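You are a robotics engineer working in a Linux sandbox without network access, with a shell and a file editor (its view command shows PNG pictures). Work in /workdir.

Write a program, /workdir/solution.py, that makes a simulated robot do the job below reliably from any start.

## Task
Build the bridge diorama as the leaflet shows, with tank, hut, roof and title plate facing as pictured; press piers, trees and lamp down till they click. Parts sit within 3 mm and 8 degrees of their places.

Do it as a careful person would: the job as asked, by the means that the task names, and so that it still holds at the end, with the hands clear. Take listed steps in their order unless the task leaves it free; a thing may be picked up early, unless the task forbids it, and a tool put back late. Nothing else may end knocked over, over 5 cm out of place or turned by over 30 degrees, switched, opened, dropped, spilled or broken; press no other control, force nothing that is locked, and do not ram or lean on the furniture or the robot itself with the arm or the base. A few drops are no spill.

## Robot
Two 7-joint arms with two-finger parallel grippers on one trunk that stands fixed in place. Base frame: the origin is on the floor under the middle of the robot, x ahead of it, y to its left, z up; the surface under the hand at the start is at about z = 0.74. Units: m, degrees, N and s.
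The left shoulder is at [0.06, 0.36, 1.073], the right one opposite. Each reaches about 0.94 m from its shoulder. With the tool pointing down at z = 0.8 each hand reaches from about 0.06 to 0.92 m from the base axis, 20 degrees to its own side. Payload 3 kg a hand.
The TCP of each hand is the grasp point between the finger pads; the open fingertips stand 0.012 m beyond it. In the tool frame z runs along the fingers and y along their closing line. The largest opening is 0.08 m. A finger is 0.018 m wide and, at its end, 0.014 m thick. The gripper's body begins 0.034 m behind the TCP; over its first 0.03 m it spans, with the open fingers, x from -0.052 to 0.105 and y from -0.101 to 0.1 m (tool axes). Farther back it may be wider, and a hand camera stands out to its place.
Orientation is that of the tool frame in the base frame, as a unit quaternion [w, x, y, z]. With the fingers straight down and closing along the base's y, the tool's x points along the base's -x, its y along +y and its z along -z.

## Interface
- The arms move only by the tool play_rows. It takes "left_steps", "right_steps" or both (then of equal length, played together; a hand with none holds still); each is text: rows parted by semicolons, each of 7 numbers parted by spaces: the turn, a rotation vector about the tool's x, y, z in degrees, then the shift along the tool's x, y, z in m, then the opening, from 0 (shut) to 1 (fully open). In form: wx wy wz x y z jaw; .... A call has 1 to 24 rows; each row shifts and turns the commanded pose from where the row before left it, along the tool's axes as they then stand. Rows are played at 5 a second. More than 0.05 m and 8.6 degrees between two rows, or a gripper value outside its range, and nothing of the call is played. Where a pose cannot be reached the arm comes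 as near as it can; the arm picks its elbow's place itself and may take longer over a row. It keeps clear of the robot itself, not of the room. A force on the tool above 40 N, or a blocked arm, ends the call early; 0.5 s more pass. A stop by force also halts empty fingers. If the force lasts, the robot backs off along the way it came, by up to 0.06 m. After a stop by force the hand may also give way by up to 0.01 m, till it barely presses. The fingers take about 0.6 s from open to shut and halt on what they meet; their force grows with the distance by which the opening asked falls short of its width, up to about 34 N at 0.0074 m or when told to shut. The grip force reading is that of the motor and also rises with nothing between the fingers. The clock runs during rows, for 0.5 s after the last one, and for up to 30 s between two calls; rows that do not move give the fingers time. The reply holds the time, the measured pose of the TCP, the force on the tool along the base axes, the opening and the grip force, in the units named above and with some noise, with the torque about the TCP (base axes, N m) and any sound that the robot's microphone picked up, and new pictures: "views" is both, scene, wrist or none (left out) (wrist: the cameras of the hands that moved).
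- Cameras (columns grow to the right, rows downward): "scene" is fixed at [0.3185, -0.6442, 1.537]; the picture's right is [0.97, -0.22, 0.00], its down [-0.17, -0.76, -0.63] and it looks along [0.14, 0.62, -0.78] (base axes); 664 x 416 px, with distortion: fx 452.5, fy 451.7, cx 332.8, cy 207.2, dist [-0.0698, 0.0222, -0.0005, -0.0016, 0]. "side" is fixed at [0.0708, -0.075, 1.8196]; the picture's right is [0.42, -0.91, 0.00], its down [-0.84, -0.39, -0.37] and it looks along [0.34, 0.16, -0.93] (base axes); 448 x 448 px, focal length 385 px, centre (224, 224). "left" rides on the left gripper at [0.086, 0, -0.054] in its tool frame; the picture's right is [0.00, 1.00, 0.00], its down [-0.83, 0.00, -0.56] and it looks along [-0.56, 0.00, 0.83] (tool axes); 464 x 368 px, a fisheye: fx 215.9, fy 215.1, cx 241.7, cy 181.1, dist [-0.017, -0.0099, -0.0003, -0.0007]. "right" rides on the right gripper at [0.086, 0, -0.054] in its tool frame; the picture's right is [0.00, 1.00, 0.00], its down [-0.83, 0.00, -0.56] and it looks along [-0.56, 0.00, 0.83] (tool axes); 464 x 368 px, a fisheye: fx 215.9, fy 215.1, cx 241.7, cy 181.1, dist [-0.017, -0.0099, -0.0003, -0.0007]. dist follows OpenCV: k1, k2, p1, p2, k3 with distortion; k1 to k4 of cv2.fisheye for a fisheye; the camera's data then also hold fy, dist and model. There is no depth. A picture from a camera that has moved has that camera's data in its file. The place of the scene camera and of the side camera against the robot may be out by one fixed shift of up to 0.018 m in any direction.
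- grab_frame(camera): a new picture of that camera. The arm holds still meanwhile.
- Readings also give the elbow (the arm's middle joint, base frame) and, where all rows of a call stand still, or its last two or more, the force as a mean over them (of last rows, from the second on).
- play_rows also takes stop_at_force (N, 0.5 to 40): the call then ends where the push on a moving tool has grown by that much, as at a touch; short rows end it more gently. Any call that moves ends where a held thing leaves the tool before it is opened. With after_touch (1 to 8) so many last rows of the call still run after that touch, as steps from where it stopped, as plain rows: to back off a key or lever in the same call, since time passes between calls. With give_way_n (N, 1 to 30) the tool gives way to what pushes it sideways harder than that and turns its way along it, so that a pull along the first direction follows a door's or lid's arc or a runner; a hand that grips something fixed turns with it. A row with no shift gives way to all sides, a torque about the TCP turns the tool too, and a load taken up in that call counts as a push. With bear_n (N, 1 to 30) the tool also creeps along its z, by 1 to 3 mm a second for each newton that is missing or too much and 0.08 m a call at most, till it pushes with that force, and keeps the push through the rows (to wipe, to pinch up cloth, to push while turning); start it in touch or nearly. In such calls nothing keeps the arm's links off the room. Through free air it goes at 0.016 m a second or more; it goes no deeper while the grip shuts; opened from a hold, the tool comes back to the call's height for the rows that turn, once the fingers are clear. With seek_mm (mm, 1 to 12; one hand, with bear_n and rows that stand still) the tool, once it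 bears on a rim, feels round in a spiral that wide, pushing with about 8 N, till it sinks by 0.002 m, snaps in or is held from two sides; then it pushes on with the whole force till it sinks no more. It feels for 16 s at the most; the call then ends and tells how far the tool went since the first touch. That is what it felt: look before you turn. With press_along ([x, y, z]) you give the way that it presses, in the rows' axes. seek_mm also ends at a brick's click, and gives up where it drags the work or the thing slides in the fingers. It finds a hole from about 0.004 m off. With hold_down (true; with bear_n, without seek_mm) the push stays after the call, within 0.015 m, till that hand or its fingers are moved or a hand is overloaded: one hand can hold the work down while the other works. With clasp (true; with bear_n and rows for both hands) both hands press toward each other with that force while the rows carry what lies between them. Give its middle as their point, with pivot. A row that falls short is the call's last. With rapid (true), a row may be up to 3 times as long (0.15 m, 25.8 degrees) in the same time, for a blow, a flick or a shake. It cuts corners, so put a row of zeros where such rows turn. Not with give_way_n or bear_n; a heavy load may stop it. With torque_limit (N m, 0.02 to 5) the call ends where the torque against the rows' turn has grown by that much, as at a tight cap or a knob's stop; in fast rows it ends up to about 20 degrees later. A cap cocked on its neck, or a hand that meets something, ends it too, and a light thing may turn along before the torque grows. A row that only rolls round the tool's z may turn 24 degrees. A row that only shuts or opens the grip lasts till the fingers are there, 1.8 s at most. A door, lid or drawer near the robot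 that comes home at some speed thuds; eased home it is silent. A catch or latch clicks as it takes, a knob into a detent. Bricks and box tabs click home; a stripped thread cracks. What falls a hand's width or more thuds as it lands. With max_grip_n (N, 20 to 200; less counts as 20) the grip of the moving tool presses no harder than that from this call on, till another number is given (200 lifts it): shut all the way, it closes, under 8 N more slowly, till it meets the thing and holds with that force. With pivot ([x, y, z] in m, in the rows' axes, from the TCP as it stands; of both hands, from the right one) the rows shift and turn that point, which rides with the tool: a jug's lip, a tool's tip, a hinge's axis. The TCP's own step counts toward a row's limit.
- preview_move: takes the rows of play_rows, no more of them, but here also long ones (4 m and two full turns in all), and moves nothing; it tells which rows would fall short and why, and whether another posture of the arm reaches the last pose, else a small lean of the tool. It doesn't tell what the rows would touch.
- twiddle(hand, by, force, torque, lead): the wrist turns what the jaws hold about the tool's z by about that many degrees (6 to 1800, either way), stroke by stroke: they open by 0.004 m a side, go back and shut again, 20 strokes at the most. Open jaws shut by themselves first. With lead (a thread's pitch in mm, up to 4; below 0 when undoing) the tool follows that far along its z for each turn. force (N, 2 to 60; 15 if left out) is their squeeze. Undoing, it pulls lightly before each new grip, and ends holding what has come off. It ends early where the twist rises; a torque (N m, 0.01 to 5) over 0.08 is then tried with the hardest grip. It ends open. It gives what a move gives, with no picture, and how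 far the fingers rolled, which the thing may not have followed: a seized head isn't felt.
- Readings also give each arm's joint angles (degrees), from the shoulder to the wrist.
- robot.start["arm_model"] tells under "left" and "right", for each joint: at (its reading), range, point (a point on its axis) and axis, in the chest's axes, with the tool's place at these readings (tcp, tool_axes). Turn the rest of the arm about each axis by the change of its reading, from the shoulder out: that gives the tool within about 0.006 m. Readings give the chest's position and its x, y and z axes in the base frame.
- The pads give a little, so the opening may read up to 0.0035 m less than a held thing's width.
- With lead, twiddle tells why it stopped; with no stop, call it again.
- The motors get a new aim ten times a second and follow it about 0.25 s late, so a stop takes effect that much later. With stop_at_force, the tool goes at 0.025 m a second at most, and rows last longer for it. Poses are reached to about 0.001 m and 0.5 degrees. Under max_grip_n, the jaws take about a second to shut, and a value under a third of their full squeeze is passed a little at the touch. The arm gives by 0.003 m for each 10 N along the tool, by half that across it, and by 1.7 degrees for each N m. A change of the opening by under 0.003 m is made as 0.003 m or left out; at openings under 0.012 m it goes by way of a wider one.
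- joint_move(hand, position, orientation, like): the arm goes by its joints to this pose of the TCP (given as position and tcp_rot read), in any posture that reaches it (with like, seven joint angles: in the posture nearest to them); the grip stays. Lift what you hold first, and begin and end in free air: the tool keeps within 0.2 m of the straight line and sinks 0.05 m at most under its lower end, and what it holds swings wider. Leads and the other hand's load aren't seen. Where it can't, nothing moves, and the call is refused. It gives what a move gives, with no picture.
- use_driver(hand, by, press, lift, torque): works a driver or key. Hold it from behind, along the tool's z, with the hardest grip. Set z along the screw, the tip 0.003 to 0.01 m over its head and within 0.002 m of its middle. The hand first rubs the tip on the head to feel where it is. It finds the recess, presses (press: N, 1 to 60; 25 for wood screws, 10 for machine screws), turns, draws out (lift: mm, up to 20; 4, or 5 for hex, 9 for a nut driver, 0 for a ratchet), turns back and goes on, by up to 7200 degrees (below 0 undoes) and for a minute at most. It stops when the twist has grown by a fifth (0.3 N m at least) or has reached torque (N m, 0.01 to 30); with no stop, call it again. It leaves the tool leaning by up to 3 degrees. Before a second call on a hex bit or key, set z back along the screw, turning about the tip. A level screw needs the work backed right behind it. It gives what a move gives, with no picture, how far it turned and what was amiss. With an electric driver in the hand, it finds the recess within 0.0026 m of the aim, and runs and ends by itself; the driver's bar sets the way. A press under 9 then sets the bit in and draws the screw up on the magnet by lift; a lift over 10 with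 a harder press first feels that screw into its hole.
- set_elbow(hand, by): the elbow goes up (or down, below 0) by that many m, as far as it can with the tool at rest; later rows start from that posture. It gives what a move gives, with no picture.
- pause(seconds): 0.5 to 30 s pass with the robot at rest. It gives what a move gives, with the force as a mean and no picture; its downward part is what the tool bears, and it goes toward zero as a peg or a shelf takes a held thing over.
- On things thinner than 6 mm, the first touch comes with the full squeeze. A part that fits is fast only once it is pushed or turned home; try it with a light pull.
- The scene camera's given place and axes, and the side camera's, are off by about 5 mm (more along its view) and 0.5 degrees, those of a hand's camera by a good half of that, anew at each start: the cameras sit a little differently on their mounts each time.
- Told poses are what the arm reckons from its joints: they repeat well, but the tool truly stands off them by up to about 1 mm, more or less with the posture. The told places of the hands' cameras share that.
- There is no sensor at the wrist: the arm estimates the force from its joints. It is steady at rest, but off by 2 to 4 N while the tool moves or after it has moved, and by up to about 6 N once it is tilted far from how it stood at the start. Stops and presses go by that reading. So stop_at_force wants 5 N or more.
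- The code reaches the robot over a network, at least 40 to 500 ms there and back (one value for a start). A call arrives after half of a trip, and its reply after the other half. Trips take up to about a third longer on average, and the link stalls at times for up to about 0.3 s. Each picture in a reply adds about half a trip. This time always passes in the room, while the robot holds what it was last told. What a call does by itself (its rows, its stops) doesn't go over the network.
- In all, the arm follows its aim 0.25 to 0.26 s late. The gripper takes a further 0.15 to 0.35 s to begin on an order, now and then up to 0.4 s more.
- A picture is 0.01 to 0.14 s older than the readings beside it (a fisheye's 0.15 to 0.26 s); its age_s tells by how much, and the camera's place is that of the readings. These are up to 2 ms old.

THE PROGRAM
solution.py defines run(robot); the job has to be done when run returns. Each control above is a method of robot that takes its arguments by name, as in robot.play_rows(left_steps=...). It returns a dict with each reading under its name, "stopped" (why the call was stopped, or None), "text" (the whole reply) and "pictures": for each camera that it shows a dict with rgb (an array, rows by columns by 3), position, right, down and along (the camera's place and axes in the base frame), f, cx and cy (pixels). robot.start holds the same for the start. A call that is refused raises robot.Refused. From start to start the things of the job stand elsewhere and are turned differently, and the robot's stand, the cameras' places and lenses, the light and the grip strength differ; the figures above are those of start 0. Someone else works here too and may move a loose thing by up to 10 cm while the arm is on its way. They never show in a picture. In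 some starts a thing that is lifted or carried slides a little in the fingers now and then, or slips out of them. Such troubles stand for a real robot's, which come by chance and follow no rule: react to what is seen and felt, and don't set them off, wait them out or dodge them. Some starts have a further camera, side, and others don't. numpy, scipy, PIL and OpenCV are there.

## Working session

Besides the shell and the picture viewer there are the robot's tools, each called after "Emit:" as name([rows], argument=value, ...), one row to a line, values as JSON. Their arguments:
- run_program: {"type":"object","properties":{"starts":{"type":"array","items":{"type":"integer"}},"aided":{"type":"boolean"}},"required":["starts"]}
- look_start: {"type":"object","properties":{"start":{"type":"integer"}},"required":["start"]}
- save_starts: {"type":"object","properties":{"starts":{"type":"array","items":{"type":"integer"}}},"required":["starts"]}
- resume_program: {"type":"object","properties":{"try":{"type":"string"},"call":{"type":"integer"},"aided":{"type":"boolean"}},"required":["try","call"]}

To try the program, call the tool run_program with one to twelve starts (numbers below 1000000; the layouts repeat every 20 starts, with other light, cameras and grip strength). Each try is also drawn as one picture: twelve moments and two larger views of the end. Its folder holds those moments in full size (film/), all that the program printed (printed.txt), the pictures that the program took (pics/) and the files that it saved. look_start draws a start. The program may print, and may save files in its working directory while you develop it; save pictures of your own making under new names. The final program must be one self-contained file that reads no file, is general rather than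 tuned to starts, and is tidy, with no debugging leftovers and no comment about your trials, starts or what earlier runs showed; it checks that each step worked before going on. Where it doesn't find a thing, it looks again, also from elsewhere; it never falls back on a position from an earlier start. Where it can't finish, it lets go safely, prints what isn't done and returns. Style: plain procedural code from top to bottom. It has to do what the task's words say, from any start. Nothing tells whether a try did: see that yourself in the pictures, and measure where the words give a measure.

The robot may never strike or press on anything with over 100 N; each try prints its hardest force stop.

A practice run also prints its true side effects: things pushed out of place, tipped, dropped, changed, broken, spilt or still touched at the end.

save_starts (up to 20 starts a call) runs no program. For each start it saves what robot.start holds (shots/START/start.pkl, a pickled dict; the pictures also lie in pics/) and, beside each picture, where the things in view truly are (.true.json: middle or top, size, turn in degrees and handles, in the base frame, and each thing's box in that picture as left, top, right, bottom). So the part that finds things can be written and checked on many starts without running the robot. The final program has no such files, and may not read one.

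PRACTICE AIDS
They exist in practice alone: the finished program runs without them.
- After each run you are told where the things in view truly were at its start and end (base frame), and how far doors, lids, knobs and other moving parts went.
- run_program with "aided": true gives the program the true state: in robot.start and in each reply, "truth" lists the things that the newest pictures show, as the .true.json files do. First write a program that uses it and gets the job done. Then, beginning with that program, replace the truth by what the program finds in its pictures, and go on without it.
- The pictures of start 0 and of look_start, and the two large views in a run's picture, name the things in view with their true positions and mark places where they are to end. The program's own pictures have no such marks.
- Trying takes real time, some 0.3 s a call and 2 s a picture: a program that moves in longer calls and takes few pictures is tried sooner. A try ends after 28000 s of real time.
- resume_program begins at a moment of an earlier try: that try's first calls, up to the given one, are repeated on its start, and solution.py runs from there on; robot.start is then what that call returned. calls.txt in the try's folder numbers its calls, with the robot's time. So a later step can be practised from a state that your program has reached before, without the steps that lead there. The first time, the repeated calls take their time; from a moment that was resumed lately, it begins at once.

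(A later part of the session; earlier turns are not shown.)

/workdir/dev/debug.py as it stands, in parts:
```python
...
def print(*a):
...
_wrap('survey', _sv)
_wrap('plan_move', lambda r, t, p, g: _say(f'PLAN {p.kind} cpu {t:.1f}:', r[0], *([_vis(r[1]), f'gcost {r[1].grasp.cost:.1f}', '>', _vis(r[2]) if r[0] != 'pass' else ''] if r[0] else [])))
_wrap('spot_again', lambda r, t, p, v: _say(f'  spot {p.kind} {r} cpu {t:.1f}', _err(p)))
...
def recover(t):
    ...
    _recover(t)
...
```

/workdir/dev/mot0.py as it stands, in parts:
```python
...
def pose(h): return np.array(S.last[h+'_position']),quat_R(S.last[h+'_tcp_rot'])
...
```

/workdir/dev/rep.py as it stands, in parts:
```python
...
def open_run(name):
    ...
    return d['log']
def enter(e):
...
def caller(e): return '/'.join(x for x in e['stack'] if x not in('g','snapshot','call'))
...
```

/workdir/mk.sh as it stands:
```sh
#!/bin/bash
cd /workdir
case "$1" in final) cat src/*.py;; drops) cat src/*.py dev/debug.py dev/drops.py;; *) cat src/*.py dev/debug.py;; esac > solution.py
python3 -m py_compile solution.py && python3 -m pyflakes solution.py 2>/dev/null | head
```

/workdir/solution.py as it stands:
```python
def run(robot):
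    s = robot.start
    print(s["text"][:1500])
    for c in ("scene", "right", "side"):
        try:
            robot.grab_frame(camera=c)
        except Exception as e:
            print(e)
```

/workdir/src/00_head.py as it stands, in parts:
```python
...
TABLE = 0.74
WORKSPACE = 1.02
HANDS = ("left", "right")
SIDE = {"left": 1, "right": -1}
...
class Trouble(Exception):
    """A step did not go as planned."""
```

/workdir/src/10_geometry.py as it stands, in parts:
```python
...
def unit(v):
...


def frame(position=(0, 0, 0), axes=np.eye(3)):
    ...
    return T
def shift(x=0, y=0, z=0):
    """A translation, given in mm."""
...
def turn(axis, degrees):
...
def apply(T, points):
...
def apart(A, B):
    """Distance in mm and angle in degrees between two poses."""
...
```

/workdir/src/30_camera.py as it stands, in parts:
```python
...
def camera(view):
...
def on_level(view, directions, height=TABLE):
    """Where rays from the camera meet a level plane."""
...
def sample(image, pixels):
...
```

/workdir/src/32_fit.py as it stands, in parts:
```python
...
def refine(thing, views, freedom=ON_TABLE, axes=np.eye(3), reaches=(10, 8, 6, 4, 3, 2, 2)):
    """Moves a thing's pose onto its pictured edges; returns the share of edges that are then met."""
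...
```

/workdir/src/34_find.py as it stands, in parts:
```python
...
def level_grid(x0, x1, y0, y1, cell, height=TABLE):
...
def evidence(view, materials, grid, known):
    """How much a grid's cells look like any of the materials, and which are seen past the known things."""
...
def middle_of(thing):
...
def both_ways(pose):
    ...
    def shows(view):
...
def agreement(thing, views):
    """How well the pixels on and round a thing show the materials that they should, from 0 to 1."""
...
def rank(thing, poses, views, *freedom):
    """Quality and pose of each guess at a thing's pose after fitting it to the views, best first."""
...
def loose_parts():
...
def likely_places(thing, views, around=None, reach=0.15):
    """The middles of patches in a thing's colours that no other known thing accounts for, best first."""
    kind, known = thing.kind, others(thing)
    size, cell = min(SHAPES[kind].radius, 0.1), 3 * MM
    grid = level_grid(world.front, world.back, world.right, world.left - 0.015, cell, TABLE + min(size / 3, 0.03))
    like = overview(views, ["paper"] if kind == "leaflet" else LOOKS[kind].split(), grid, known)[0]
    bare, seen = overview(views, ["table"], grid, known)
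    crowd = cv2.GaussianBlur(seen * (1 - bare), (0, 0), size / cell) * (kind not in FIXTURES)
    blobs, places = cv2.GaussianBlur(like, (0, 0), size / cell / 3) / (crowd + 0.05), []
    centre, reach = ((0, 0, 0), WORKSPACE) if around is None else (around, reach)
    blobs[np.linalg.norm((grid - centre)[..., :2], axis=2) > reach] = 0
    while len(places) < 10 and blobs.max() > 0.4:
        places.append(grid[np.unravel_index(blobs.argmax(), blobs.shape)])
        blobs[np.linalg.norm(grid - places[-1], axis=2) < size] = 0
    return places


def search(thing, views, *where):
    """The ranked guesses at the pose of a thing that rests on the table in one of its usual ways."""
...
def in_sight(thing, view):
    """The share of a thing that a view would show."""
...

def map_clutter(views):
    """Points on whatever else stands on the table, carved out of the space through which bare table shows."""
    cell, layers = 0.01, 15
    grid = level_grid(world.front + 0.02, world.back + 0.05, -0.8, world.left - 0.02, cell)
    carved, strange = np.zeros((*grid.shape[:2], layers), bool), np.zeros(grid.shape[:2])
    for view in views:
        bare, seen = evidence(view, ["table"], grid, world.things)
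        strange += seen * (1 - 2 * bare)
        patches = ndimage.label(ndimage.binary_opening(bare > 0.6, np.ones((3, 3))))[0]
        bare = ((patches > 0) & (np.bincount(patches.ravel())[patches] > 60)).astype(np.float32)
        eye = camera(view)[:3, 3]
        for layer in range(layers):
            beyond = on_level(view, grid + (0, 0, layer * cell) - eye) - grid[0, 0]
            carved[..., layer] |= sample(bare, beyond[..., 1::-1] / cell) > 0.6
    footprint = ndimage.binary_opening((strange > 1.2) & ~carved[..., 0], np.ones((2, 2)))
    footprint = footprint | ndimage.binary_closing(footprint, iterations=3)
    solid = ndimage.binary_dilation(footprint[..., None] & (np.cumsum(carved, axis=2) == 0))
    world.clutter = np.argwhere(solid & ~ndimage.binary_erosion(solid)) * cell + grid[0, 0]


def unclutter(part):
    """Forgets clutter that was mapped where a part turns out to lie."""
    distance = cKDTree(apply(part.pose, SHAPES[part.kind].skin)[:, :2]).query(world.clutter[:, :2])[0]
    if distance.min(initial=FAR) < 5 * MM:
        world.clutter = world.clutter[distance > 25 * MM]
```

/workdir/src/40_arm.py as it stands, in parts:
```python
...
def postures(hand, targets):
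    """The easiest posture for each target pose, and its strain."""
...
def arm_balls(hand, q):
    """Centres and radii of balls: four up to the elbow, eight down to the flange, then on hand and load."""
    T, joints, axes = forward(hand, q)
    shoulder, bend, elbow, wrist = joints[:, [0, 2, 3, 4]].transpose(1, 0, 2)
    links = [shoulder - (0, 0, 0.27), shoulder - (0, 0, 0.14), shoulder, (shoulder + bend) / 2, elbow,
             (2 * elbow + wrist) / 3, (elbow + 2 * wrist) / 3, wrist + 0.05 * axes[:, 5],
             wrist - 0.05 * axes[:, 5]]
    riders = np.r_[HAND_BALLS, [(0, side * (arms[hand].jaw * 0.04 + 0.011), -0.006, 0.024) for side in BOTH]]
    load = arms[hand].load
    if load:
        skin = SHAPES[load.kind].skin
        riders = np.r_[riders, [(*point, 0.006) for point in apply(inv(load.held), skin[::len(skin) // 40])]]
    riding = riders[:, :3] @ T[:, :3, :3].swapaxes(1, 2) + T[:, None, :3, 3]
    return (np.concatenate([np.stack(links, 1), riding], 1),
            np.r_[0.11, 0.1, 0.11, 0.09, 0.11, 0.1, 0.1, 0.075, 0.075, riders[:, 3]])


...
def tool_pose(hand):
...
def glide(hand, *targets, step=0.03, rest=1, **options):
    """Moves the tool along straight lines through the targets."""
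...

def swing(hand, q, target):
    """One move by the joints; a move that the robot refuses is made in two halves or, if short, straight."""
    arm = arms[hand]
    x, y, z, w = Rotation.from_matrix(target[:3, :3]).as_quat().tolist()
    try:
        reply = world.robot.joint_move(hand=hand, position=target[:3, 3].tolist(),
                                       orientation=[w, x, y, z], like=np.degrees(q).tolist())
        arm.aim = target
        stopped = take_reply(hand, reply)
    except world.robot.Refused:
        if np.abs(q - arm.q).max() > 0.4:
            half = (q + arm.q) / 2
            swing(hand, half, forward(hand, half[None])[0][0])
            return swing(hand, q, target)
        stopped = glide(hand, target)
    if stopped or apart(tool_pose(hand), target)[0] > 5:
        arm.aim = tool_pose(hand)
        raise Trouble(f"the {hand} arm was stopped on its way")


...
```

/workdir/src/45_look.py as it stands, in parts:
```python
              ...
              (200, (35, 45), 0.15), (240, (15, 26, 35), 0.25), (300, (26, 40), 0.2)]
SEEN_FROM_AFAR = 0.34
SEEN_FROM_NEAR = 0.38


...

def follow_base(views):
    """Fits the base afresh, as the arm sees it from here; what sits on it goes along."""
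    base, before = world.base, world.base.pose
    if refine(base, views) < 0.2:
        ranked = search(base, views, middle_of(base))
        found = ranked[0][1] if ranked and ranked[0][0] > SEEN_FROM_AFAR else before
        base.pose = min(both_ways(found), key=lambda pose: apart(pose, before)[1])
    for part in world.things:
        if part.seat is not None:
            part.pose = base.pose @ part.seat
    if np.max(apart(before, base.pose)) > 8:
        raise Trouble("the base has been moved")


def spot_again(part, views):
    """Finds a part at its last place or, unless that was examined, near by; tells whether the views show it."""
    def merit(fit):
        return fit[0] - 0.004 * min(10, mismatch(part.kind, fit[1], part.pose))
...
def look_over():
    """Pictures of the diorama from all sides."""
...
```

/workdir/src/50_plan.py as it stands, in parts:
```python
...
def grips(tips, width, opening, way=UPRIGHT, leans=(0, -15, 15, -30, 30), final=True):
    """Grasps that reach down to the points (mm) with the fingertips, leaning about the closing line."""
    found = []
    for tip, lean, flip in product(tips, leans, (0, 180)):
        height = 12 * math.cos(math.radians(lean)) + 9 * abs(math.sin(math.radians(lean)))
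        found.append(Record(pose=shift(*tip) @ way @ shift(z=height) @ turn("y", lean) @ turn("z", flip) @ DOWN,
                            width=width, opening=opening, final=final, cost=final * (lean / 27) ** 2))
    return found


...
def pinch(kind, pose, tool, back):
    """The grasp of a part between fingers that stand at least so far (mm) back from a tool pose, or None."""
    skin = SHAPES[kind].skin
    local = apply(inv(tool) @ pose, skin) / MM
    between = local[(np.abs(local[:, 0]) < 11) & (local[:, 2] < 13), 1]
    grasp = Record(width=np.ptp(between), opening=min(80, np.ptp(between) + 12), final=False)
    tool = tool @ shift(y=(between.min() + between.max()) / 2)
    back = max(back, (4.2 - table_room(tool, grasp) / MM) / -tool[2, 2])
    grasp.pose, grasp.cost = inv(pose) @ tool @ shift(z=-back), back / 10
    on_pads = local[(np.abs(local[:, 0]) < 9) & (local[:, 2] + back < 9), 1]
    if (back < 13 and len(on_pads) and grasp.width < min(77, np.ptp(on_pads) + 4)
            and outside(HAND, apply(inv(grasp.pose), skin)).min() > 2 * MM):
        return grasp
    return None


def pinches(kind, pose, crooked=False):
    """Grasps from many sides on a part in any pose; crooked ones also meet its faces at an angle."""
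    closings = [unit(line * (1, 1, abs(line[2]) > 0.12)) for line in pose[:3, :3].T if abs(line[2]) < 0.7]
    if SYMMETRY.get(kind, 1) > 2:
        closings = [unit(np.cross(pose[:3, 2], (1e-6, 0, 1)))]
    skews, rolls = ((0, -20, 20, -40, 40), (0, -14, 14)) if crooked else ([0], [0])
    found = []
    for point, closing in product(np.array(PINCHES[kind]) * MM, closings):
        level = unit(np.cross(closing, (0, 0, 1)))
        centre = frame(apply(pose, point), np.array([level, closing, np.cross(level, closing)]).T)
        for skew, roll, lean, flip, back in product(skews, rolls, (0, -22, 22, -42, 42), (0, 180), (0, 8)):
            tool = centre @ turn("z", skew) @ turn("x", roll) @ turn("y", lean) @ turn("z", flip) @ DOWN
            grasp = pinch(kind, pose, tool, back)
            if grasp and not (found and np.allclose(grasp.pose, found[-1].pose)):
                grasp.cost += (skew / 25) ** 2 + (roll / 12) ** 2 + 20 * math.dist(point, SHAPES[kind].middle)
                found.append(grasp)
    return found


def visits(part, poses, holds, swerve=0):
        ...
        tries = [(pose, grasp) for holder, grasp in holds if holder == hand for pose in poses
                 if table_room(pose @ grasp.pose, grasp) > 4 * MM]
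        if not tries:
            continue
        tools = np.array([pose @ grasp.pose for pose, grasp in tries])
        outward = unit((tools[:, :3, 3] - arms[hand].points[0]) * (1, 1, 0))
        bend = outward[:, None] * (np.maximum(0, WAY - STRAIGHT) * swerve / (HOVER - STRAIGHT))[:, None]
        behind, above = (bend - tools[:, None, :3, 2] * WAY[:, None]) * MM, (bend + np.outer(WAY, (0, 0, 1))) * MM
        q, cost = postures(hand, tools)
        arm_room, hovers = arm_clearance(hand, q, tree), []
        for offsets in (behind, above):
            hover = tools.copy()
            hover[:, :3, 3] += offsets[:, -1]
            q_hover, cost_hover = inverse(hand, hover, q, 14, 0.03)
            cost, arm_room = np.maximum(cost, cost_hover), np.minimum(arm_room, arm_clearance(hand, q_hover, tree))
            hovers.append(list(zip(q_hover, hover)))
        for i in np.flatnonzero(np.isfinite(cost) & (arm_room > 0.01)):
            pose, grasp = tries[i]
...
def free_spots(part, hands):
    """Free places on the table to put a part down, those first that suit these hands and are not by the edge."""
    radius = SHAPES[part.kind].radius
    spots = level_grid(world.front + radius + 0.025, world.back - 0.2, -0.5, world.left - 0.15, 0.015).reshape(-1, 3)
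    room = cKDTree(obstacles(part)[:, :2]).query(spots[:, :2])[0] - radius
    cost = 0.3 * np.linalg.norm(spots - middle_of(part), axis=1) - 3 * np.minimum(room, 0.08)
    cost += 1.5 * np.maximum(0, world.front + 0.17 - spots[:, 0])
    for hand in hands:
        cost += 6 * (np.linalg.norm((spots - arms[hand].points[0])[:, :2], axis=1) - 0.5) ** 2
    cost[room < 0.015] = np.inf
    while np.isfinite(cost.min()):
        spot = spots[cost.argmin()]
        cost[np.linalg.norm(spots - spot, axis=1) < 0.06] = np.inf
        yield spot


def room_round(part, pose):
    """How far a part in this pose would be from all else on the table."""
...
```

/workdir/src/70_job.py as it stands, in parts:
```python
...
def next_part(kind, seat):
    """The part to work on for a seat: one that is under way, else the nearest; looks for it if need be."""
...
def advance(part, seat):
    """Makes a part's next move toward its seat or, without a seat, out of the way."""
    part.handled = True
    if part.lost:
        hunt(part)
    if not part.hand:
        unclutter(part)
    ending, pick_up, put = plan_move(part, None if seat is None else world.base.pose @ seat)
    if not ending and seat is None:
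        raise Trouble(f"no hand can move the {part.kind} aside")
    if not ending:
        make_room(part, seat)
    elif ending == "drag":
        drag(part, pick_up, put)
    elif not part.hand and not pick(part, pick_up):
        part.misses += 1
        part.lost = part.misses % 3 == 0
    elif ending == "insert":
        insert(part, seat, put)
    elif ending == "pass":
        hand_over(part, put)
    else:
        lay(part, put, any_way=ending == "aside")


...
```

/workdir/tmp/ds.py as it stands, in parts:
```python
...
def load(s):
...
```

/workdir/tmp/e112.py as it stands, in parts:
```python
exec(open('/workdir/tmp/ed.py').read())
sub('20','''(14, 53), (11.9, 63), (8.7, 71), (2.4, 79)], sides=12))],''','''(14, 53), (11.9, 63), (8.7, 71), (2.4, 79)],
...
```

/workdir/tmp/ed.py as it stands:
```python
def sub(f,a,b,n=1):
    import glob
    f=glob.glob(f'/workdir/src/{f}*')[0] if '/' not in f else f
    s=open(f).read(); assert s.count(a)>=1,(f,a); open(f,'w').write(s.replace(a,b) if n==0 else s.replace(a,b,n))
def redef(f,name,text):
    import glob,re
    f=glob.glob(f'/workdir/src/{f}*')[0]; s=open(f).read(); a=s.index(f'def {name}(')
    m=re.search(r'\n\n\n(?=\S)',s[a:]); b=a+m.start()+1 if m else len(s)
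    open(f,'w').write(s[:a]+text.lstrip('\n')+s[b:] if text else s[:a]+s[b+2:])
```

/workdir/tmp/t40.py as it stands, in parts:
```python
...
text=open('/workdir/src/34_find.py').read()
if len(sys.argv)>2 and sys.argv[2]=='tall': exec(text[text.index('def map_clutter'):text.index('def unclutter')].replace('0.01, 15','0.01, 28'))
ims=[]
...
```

```bash
cd /workdir
python3 - <<'E'
exec(open('/workdir/tmp/ed.py').read())
redef('34','map_clutter','''
def map_clutter(views):
    """Points on whatever else stands on the table, carved out of the space through which bare table shows.

    The table runs on to the right; what stands there unseen or cannot be seen over may be as tall as the leaflet."""
    cell, layers, tall_layers = 0.01, 15, 13
    grid = level_grid(world.front + 0.02, world.back + 0.05, -0.8, world.left - 0.02, cell)
    carved, strange = np.zeros((*grid.shape[:2], layers), bool), np.zeros(grid.shape[:2])
    for view in views:
        bare, seen = evidence(view, ["table"], grid, world.things)
        strange += seen * (1 - 2 * bare)
        patches = ndimage.label(ndimage.binary_opening(bare > 0.6, np.ones((3, 3))))[0]
        bare = ((patches > 0) & (np.bincount(patches.ravel())[patches] > 60)).astype(np.float32)
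        eye = camera(view)[:3, 3]
        for layer in range(layers):
            beyond = on_level(view, grid + (0, 0, layer * cell) - eye) - grid[0, 0]
            carved[..., layer] |= sample(bare, beyond[..., 1::-1] / cell) > 0.6
    footprint = ndimage.binary_opening((strange > 1.2) & ~carved[..., 0], np.ones((2, 2)))
    footprint = footprint | ndimage.binary_closing(footprint, iterations=3)
    solid = ndimage.binary_dilation(footprint[..., None] & (np.cumsum(carved, axis=2) == 0))
    solid[:, 0] = True
    solid = np.dstack([solid] + [solid[..., -1] & (grid[..., 1] < WORK_RIGHT)] * tall_layers)
    world.clutter = np.argwhere(solid & ~ndimage.binary_erosion(solid)) * cell + grid[0, 0]
''')
sub('00','WORKSPACE = 1.02\n','WORK_REACH, WORK_RIGHT = 1.02, -0.5\n')
sub('34','((0, 0, 0), WORKSPACE)','((0, 0, 0), WORK_REACH)')
sub('50','''    spots = level_grid(world.front + radius + 0.025, world.back - 0.2, -0.5, world.left - 0.15, 0.015).reshape(-1, 3)
''','''    spots = np.vstack(level_grid(world.front + radius + 0.025, world.back - 0.2, WORK_RIGHT, world.left - 0.15, 0.015))
''')
# sag
sub('50','width=width, opening=opening, final=final, cost=final * (lean / 27) ** 2))','width=width, opening=opening, final=final, sag=0, cost=final * (lean / 27) ** 2))')
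sub('50','''    """The grasp of a part between fingers that stand at least so far (mm) back from a tool pose, or None."""''',
'''    """The grasp of a part between fingers that stand at least so far (mm) back from a tool pose, or None.

    A part that is held off its middle may swing down in the fingers; the grasp's sag (mm) allows for that."""''')
sub('50','''    grasp.pose, grasp.cost = inv(pose) @ tool @ shift(z=-back), back / 10
''','''    grasp.sag = 2.5 * max(0, abs(local[:, 0].mean()) - 10)
    grasp.pose, grasp.cost = inv(pose) @ tool @ shift(z=-back), back / 10 + grasp.sag / 40
''')
sub('50',' + 20 * math.dist(point, SHAPES[kind].middle)','')
sub('50','''        q, cost = postures(hand, tools)
        arm_room, hovers''','''        above[:, -1, 2] += [grasp.sag * MM for _, grasp in tries]
        q, cost = postures(hand, tools)
        arm_room, hovers''')
sub('40','''    load = arms[hand].load
    if load:
        skin = SHAPES[load.kind].skin
        riders = np.r_[riders, [(*point, 0.006) for point in apply(inv(load.held), skin[::len(skin) // 40])]]
    riding = riders[:, :3] @ T[:, :3, :3].swapaxes(1, 2) + T[:, None, :3, 3]
''','''    load, on_hand = arms[hand].load, len(riders)
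    if load:
        skin = SHAPES[load.kind].skin
        riders = np.r_[riders, [(*point, 0.006) for point in apply(inv(load.held), skin[::len(skin) // 40])]]
    riding = riders[:, :3] @ T[:, :3, :3].swapaxes(1, 2) + T[:, None, :3, 3]
    riding[:, on_hand:, 2] -= load.grasp.sag * MM if load else 0
''')
# back off
sub('40','''def swing(hand, q, target):''','''def back_off(hand, target):
    """Takes a hand away from what has stopped it on its way to a target, and keeps clear of that from then on."""
    arm = arms[hand]
    away = unit(world.reading[hand + "_contact_force"] + 8 * unit(arm.aim[:3, 3] - target[:3, 3]))
    centres, radii = arm_balls(hand, arm.q[None])
    world.clutter = np.r_[world.clutter, centres[0, 12:17] - np.outer(radii[12:17], away)]
    glide(hand, shift(z=30) @ frame(0.04 * away) @ arm.aim, stop_at_force=15)


def swing(hand, q, target):''')
sub('40','''    if stopped or apart(tool_pose(hand), target)[0] > 5:
''','''    if stopped:
        back_off(hand, target)
    if stopped or apart(tool_pose(hand), target)[0] > 5:
''')
redef('45','follow_base','''
def follow_base(views):
    """Fits the base afresh, as the arm sees it from here; what sits on it goes along."""
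    base, before = world.base, world.base.pose
    base.lost = refine(base, views) < 0.2 or agreement(base, views) < 0.5
    if base.lost:
        quality, found = next(iter(search(base, views, middle_of(base))), (0, None))
        base.lost = quality < SEEN_FROM_AFAR
        base.pose = before if base.lost else min(both_ways(found), key=lambda pose: apart(pose, before)[1])
    for part in world.things:
        if part.seat is not None:
            part.pose = base.pose @ part.seat
    if base.lost or np.max(apart(before, base.pose)) > 8:
        for part in loose_parts():
            part.lost = part.lost or (not part.hand and room_round(part, part.pose) < 5 * MM)
        raise Trouble("the base has been moved")
''')
sub('70','''    part.handled = True
    if part.lost:
''','''    part.handled = True
    if world.base.lost:
        look_over()
    if part.lost:
''')
sub('70','''    if not ending and seat is None:
        raise''','''    if not ending and seat is None:
        part.lost = not (part.hand or part.examined)
        raise''')
E
./mk.sh final; awk 'length>120' solution.py; grep -n "WORKSPACE\|\.sag" solution.py
cat > tmp/t42.py <<'E'
# base displaced in the program's belief: does follow_base find it?
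exec(open('/workdir/dev/rep.py').read())
rng=np.random.default_rng(1)
for run in sys.argv[1:]:
    log=open_run(run)
    over=[e for e in log if 'look_over' in caller(e)][:4]
    single=[e for e in log if 'line_up' in caller(e) or 'is_seated' in caller(e)]
    for name,es in [('over',over)]*3+[('single',[single[i]]) for i in rng.choice(len(single),8)]:
        vs=[enter(e) for e in es]; b=world.base; true=b.pose
        a=rng.uniform(0,6.28); d=rng.uniform(15,100); yaw=rng.uniform(-18,18)*rng.integers(2)
        b.pose=shift(d*np.cos(a),d*np.sin(a))@true@turn('z',yaw)
        for t in world.things:
            if t.seat is not None: t.pose=b.pose@t.seat
        t0=time.time()
        try: follow_base(vs); r='silent'
        except Trouble: r='trouble'
        err=apart(true,b.pose)
        print(run,name,es[0]['call'],f'd {d:.0f} yaw {yaw:.0f}',r,'lost' if b.lost else f'err {err[0]:.1f} {err[1]:.1f}','!!!' if not b.lost and max(err)>4 else '',f'{time.time()-t0:.1f}s',flush=True)
E
export OMP_NUM_THREADS=1 OPENBLAS_NUM_THREADS=1; python3 tmp/t42.py 033_start86 033_start87 033_start88 033_start89 > tmp/o1.txt & python3 tmp/t42.py 033_start91 033_start92 033_start93 033_start94 > tmp/o2.txt; wait; cat tmp/o1.txt tmp/o2.txt
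```

```text
928:    riding[:, on_hand:, 2] -= load.grasp.sag * MM if load else 0
1476:    grasp.sag = 2.5 * max(0, abs(local[:, 0].mean()) - 10)
1477:    grasp.pose, grasp.cost = inv(pose) @ tool @ shift(z=-back), back / 10 + grasp.sag / 40
1520:        above[:, -1, 2] += [grasp.sag * MM for _, grasp in tries]
033_start86 over 679 d 51 yaw 0 trouble err 0.3 0.2  6.1s
033_start86 over 679 d 17 yaw 0 trouble err 0.1 0.1  5.4s
033_start86 over 679 d 43 yaw 0 trouble err 0.6 0.2  5.6s
033_start86 single 422 d 26 yaw -0 trouble lost  1.2s
033_start86 single 428 d 37 yaw 0 trouble err 0.4 0.0  2.0s
033_start86 single 507 d 98 yaw 0 trouble err 0.3 0.0  2.5s
033_start86 single 665 d 61 yaw -8 trouble err 0.6 0.1  1.9s
033_start86 single 131 d 59 yaw -0 trouble err 0.2 0.0  2.4s
033_start86 single 347 d 81 yaw 4 trouble lost  0.9s
033_start86 single 547 d 60 yaw -1 trouble err 0.4 0.0  1.7s
033_start86 single 665 d 70 yaw 0 trouble err 0.6 0.2  2.3s
033_start87 over 562 d 28 yaw 12 trouble err 0.2 0.1  5.0s
033_start87 over 562 d 82 yaw -11 trouble err 0.4 0.1  4.2s
033_start87 over 562 d 22 yaw 13 trouble err 0.3 0.1  5.3s
033_start87 single 343 d 90 yaw -1 trouble lost  1.2s
033_start87 single 393 d 70 yaw 0 trouble err 0.2 0.0  1.2s
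033_start87 single 269 d 39 yaw -10 trouble lost  0.8s
033_start87 single 288 d 97 yaw -13 trouble err 0.8 0.0  1.3s
033_start87 single 429 d 91 yaw -3 trouble err 0.3 0.0  1.3s
033_start87 single 343 d 72 yaw 15 trouble err 0.1 0.0  1.7s
033_start87 single 319 d 90 yaw 0 trouble err 0.3 0.0  1.4s
033_start87 single 366 d 33 yaw 0 silent err 36.0 0.0 !!! 0.1s
033_start88 over 472 d 74 yaw -12 trouble err 0.1 0.1  4.3s
033_start88 over 472 d 37 yaw -0 trouble err 0.6 0.0  4.7s
033_start88 over 472 d 69 yaw -0 trouble err 0.7 0.0  4.6s
033_start88 single 218 d 52 yaw 13 trouble err 0.9 0.1  2.3s
033_start88 single 143 d 84 yaw -6 trouble err 0.3 0.0  2.4s
033_start88 single 330 d 100 yaw -9 trouble err 0.1 0.1  1.8s
033_start88 single 368 d 21 yaw -9 trouble err 0.6 0.1  1.5s
033_start88 single 249 d 26 yaw -4 silent err 25.9 0.0 !!! 0.1s
033_start88 single 170 d 72 yaw -0 trouble lost  1.1s
033_start88 single 167 d 77 yaw -5 trouble lost  0.6s
033_start88 single 227 d 46 yaw -0 trouble err 0.1 0.0  2.9s
033_start89 over 541 d 81 yaw 10 trouble err 0.3 0.1  5.3s
033_start89 over 541 d 66 yaw 15 trouble err 0.2 0.2  8.0s
033_start89 over 541 d 22 yaw -0 trouble err 0.2 0.2  5.6s
033_start89 single 198 d 26 yaw 0 silent err 24.0 0.1 !!! 0.1s
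033_start89 single 256 d 80 yaw 1 trouble err 0.2 0.0  1.5s
033_start89 single 229 d 97 yaw -4 trouble err 8.1 0.1 !!! 1.7s
033_start89 single 192 d 26 yaw 0 trouble lost  0.8s
033_start89 single 243 d 48 yaw -0 trouble err 0.7 0.0  2.2s
033_start89 single 357 d 98 yaw 5 trouble err 0.2 0.0  2.3s
033_start89 single 243 d 59 yaw -0 trouble err 0.8 0.0  2.5s
033_start89 single 481 d 32 yaw 0 trouble lost  1.0s
033_start91 over 642 d 51 yaw 0 trouble err 0.1 0.0  5.8s
033_start91 over 642 d 17 yaw 0 trouble err 0.1 0.1  5.4s
033_start91 over 642 d 43 yaw 0 trouble err 0.2 0.0  6.2s
033_start91 single 405 d 26 yaw -0 trouble lost  0.7s
033_start91 single 411 d 37 yaw 0 trouble err 0.7 0.1  2.2s
033_start91 single 484 d 98 yaw 0 trouble err 0.1 0.1  1.8s
033_start91 single 628 d 61 yaw -8 trouble err 0.3 0.1  1.2s
033_start91 single 250 d 59 yaw -0 trouble err 0.6 0.0  2.0s
033_start91 single 330 d 81 yaw 4 trouble lost  0.8s
033_start91 single 543 d 60 yaw -1 trouble err 1.0 0.0  2.3s
033_start91 single 628 d 70 yaw 0 trouble err 0.3 0.1  1.7s
033_start92 over 519 d 28 yaw 12 trouble err 0.6 0.1  6.4s
033_start92 over 519 d 82 yaw -11 trouble err 0.9 0.1  4.9s
033_start92 over 519 d 22 yaw 13 trouble err 0.4 0.1  4.4s
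033_start92 single 323 d 90 yaw -1 trouble lost  1.8s
033_start92 single 372 d 70 yaw 0 trouble lost  1.8s
033_start92 single 249 d 39 yaw -10 trouble lost  0.7s
033_start92 single 270 d 97 yaw -13 trouble err 2.4 0.0  2.2s
033_start92 single 407 d 91 yaw -3 trouble err 0.1 0.0  1.2s
033_start92 single 323 d 72 yaw 15 trouble lost  2.1s
033_start92 single 301 d 90 yaw 0 trouble err 0.2 0.1  1.5s
033_start92 single 343 d 33 yaw 0 trouble lost  0.7s
033_start93 over 498 d 74 yaw -12 trouble err 0.8 0.0  4.0s
033_start93 over 498 d 37 yaw -0 trouble err 0.4 0.0  4.3s
033_start93 over 498 d 69 yaw -0 trouble err 0.6 0.0  4.4s
033_start93 single 225 d 52 yaw 13 trouble err 0.6 0.1  2.5s
033_start93 single 123 d 84 yaw -6 trouble lost  1.6s
033_start93 single 341 d 100 yaw -9 trouble err 0.2 0.0  1.1s
033_start93 single 379 d 21 yaw -9 trouble err 0.7 0.1  1.2s
033_start93 single 264 d 26 yaw -4 trouble err 0.3 0.0  1.4s
033_start93 single 191 d 72 yaw -0 trouble lost  1.3s
033_start93 single 188 d 77 yaw -5 trouble lost  0.8s
033_start93 single 242 d 46 yaw -0 trouble err 7.1 0.1 !!! 1.6s
033_start94 over 505 d 81 yaw 10 trouble err 0.5 0.0  5.3s
033_start94 over 505 d 66 yaw 15 trouble err 0.7 0.1  5.3s
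033_start94 over 505 d 22 yaw -0 trouble err 0.5 0.0  5.7s
033_start94 single 211 d 26 yaw 0 silent err 23.4 0.1 !!! 0.1s
033_start94 single 263 d 80 yaw 1 trouble err 0.3 0.1  2.8s
033_start94 single 235 d 97 yaw -4 trouble lost  0.8s
033_start94 single 205 d 26 yaw 0 trouble lost  1.3s
033_start94 single 241 d 48 yaw -0 trouble err 0.6 0.0  2.7s
033_start94 single 344 d 98 yaw 5 trouble lost  1.2s
033_start94 single 241 d 59 yaw -0 trouble err 0.7 0.0  2.6s
033_start94 single 448 d 32 yaw 0 trouble lost  2.1s
```

```bash
cd /workdir; python3 - <<'E'
exec(open('/workdir/tmp/ed.py').read())
redef('45','follow_base','''
def follow_base(views):
    """Fits the base afresh, and what sits on it goes along; a base that one view alone shows moved counts as lost."""
    base, before = world.base, world.base.pose
    quality, pose = rank(base, [before], views)[0]
    for rival_quality, rival in search(base, views, middle_of(base))[:1] if quality < SEEN_WELL else []:
        if rival_quality > quality + 0.04:
            quality, pose = rival_quality, min(both_ways(rival), key=lambda way: apart(way, before)[1])
    moved = quality < SEEN_FROM_AFAR or max(apart(before, pose)) > 8
    base.lost = quality < SEEN_FROM_AFAR or (moved and len(views) == 1)
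    base.pose = before if quality < SEEN_FROM_AFAR else pose
    for part in world.things:
        if part.seat is not None:
            part.pose = base.pose @ part.seat
    if moved:
        for part in loose_parts():
            part.lost = part.lost or (not part.hand and room_round(part, part.pose) < 5 * MM)
        raise Trouble("the base has been moved")
''')
sub('45','''SEEN_FROM_AFAR = 0.34
SEEN_FROM_NEAR = 0.38
''','''# Qualities of a fit at which a thing counts as seen.
SEEN_FROM_AFAR, SEEN_FROM_NEAR, SEEN_WELL = 0.34, 0.38, 0.58
''')
E
cat > tmp/t43.py <<'E'
exec(open('/workdir/dev/rep.py').read())
rng=np.random.default_rng(1); Q=[]
for run in sys.argv[1:]:
    log=open_run(run)
    for e in log:
        c=caller(e)
        if not any(k in c for k in ('line_up','is_seated','pick','lay')) or 'look_round' in c: continue
        v=enter(e); b=world.base
        if ('pick' in c or 'lay' in c) and in_sight(b,v)<=0.4: continue
        q=rank(b,[b.pose],[v])[0][0]; Q.append(q); true=b.pose
        try: follow_base([v])
        except Trouble: print('FALSE ALARM',run,e['call'],c,q,apart(true,b.pose),flush=True)
        if 'line_up' in c and rng.random()<0.6:
            v=enter(e); b=world.base; d=rng.uniform(12,40)*rng.choice([-1,1]); b.pose=true@(shift(d) if rng.random()<.7 else shift(y=d))
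            for t in world.things:
                if t.seat is not None: t.pose=b.pose@t.seat
            q=rank(b,[b.pose],[v])[0][0]
            try: follow_base([v]); print('SILENT',run,e['call'],f'{d:.0f} q {q:.2f} (true {Q[-1]:.2f})',np.round(apart(true,b.pose),1),flush=True)
            except Trouble: print('ok',f'{q:.2f}',end='; ')
print(len(Q),np.percentile(Q,[0,1,5,10,25,50,100]))
E
export OMP_NUM_THREADS=1 OPENBLAS_NUM_THREADS=1; python3 tmp/t43.py 033_start86 033_start87 033_start88 033_start89 033_start90 > tmp/o1.txt & python3 tmp/t43.py 033_start91 033_start92 033_start93 033_start94 033_start95 > tmp/o2.txt; wait; cat tmp/o1.txt tmp/o2.txt
```

```text
ok 0.25; ok 0.31; ok 0.27; ok 0.26; ok 0.31; ok 0.19; ok 0.15; ok 0.40; ok 0.26; ok 0.31; ok 0.41; SILENT 033_start86 485 36 q 0.42 (true 0.72) [37.1  0.1]
ok 0.17; ok 0.30; ok 0.22; ok 0.45; ok 0.32; ok 0.25; ok 0.52; ok 0.31; ok 0.24; SILENT 033_start87 334 -31 q 0.40 (true 0.64) [28.9  0.1]
SILENT 033_start87 337 12 q 0.38 (true 0.48) [7.  0.3]
SILENT 033_start87 363 -30 q 0.40 (true 0.75) [29.2  0.1]
ok 0.17; ok 0.34; ok 0.44; SILENT 033_start87 550 -23 q 0.44 (true 0.75) [22.1  0.1]
ok 0.30; ok 0.41; SILENT 033_start88 146 -18 q 0.50 (true 0.70) [17.3  0. ]
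ok 0.13; ok 0.36; ok 0.40; ok 0.39; ok 0.30; SILENT 033_start88 269 20 q 0.34 (true 0.50) [19.5  0. ]
ok 0.31; ok 0.27; ok 0.45; ok 0.27; ok 0.39; ok 0.37; ok 0.24; ok 0.43; ok 0.22; SILENT 033_start89 220 22 q 0.52 (true 0.67) [19.8  0.1]
SILENT 033_start89 223 -28 q 0.36 (true 0.66) [28.  0.]
SILENT 033_start89 282 34 q 0.34 (true 0.64) [33.8  0.2]
ok 0.24; SILENT 033_start89 351 -17 q 0.46 (true 0.71) [19.2  0. ]
ok 0.34; SILENT 033_start89 372 16 q 0.46 (true 0.64) [14.   0.1]
ok 0.43; ok 0.32; ok 0.39; ok 0.41; ok 0.33; ok 0.43; SILENT 033_start90 226 13 q 0.43 (true 0.66) [11.7  0. ]
ok 0.23; ok 0.26; ok 0.25; SILENT 033_start90 318 16 q 0.42 (true 0.60) [15.1  0. ]
SILENT 033_start90 342 -36 q 0.36 (true 0.63) [36.2  0.1]
SILENT 033_start90 372 -15 q 0.48 (true 0.73) [13.5  0.2]
ok 0.34; ok 0.55; 203 [0.42 0.46 0.51 0.59 0.63 0.66 0.77]
ok 0.25; ok 0.32; ok 0.28; ok 0.29; ok 0.31; ok 0.21; ok 0.17; ok 0.41; ok 0.27; ok 0.29; ok 0.33; ok 0.24; ok 0.21; ok 0.34; ok 0.23; ok 0.38; ok 0.32; ok 0.28; ok 0.28; ok 0.28; ok 0.21; ok 0.34; ok 0.29; SILENT 033_start92 340 -30 q 0.41 (true 0.70) [27.2  0. ]
ok 0.16; SILENT 033_start92 404 27 q 0.36 (true 0.59) [24.4  0.1]
ok 0.44; ok 0.44; ok 0.29; ok 0.42; SILENT 033_start93 167 -18 q 0.51 (true 0.70) [17.4  0. ]
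ok 0.17; ok 0.36; ok 0.42; ok 0.40; ok 0.31; ok 0.33; ok 0.34; ok 0.28; ok 0.35; SILENT 033_start93 424 40 q 0.34 (true 0.67) [40.1  0. ]
SILENT 033_start93 483 23 q 0.44 (true 0.68) [21.3  0. ]
SILENT 033_start93 486 26 q 0.43 (true 0.70) [24.8  0.1]
ok 0.33; ok 0.45; ok 0.29; ok 0.41; ok 0.36; ok 0.27; ok 0.34; SILENT 033_start94 388 -17 q 0.47 (true 0.66) [17.2  0.1]
ok 0.29; SILENT 033_start94 448 16 q 0.45 (true 0.74) [13.1  0. ]
ok 0.48; ok 0.29; SILENT 033_start95 191 -15 q 0.37 (true 0.59) [15.3  0. ]
ok 0.25; ok 0.23; SILENT 033_start95 216 24 q 0.45 (true 0.61) [24.3  0.1]
SILENT 033_start95 221 13 q 0.50 (true 0.59) [12.6  0.1]
ok 0.20; ok 0.24; ok 0.24; SILENT 033_start95 241 16 q 0.47 (true 0.58) [15.3  0. ]
ok 0.23; SILENT 033_start95 261 -15 q 0.35 (true 0.58) [15.  0.]
SILENT 033_start95 299 30 q 0.44 (true 0.64) [32.1  0. ]
ok 0.50; ok 0.27; ok 0.34; ok 0.25; ok 0.29; ok 0.45; ok 0.34; ok 0.50; ok 0.32; ok 0.47; ok 0.41; 204 [0.38 0.42 0.56 0.59 0.62 0.66 0.83]
```

```bash
cd /workdir; python3 - <<'E'
exec(open('/workdir/tmp/ed.py').read())
redef('45','follow_base','''
def place_base(pose):
    """Gives the base a pose; what sits on it goes along."""
    world.base.pose = pose
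    for part in world.things:
        if part.seat is not None:
            part.pose = pose @ part.seat


def follow_base(views):
    """Fits the base afresh, as the arm sees it from here; if one view alone shows it moved, it counts as lost."""
    base, before = world.base, world.base.pose
    quality, pose = rank(base, [before], views)[0]
    if quality < SEEN_WELL:
        rivals = [found for _, found in search(base, views, middle_of(base))[:1]]
        rivals += [before @ shift(*axis * step) for axis in np.eye(2) for step in range(-42, 43, 12)]
        for rival in rivals:
            place_base(min(both_ways(rival), key=lambda way: apart(way, before)[1]))
            rival_quality, rival = rank(base, [base.pose], views)[0]
            if rival_quality > quality + 0.04:
                quality, pose = rival_quality, rival
    seen, moved = quality > SEEN_FROM_AFAR, max(apart(before, pose)) > 8
    base.lost = not seen or (moved and len(views) == 1)
    place_base(pose if seen else before)
    if moved or not seen:
        for part in loose_parts():
            part.lost = part.lost or (not part.hand and room_round(part, part.pose) < 5 * MM)
        raise Trouble("the base has been moved")
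''')
E
export OMP_NUM_THREADS=1 OPENBLAS_NUM_THREADS=1; python3 tmp/t43.py 033_start86 033_start87 033_start88 033_start89 033_start90 > tmp/o1.txt & python3 tmp/t43.py 033_start91 033_start92 033_start93 033_start94 033_start95 > tmp/o2.txt; wait; cat tmp/o1.txt tmp/o2.txt | sed 's/ok [0-9.]*; //g'; cat tmp/o1.txt tmp/o2.txt | grep -o "ok " | wc -l
```

```text
203 [0.42 0.46 0.51 0.59 0.63 0.66 0.77]
SILENT 033_start95 221 13 q 0.50 (true 0.59) [12.6  0.1]
204 [0.38 0.42 0.56 0.59 0.62 0.66 0.83]
145
```

```bash
cd /workdir; python3 - <<'E'
exec(open('/workdir/tmp/ed.py').read())
redef('70','fill_seat','''
def fill_seat(kind, seat):
    """Moves a part, in as many moves as it takes, until it sits at a seat; returns it if it does."""
    setbacks, part = 0, None
    for _ in range(MOST_MOVES):
        world.doubt = max(0, setbacks - 1)
        try:
            part = next_part(kind, seat)
            held = next((thing for thing in loose_parts() if thing.hand), part)
            advance(held, seat if held is part else None)
        except SETBACKS as trouble:
            recover(trouble)
            setbacks += 1
        if part and part.seat is not None:
            return part
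        if setbacks == MOST_SETBACKS:
            break
    return None
''')
E
sed -i "s/gcost {r\[1\].grasp.cost:.1f}/gcost {r[1].grasp.cost:.1f} sag {r[1].grasp.sag:.0f}/" dev/debug.py; ./mk.sh; awk 'length>120' src/*
```

```text
(no output)
```

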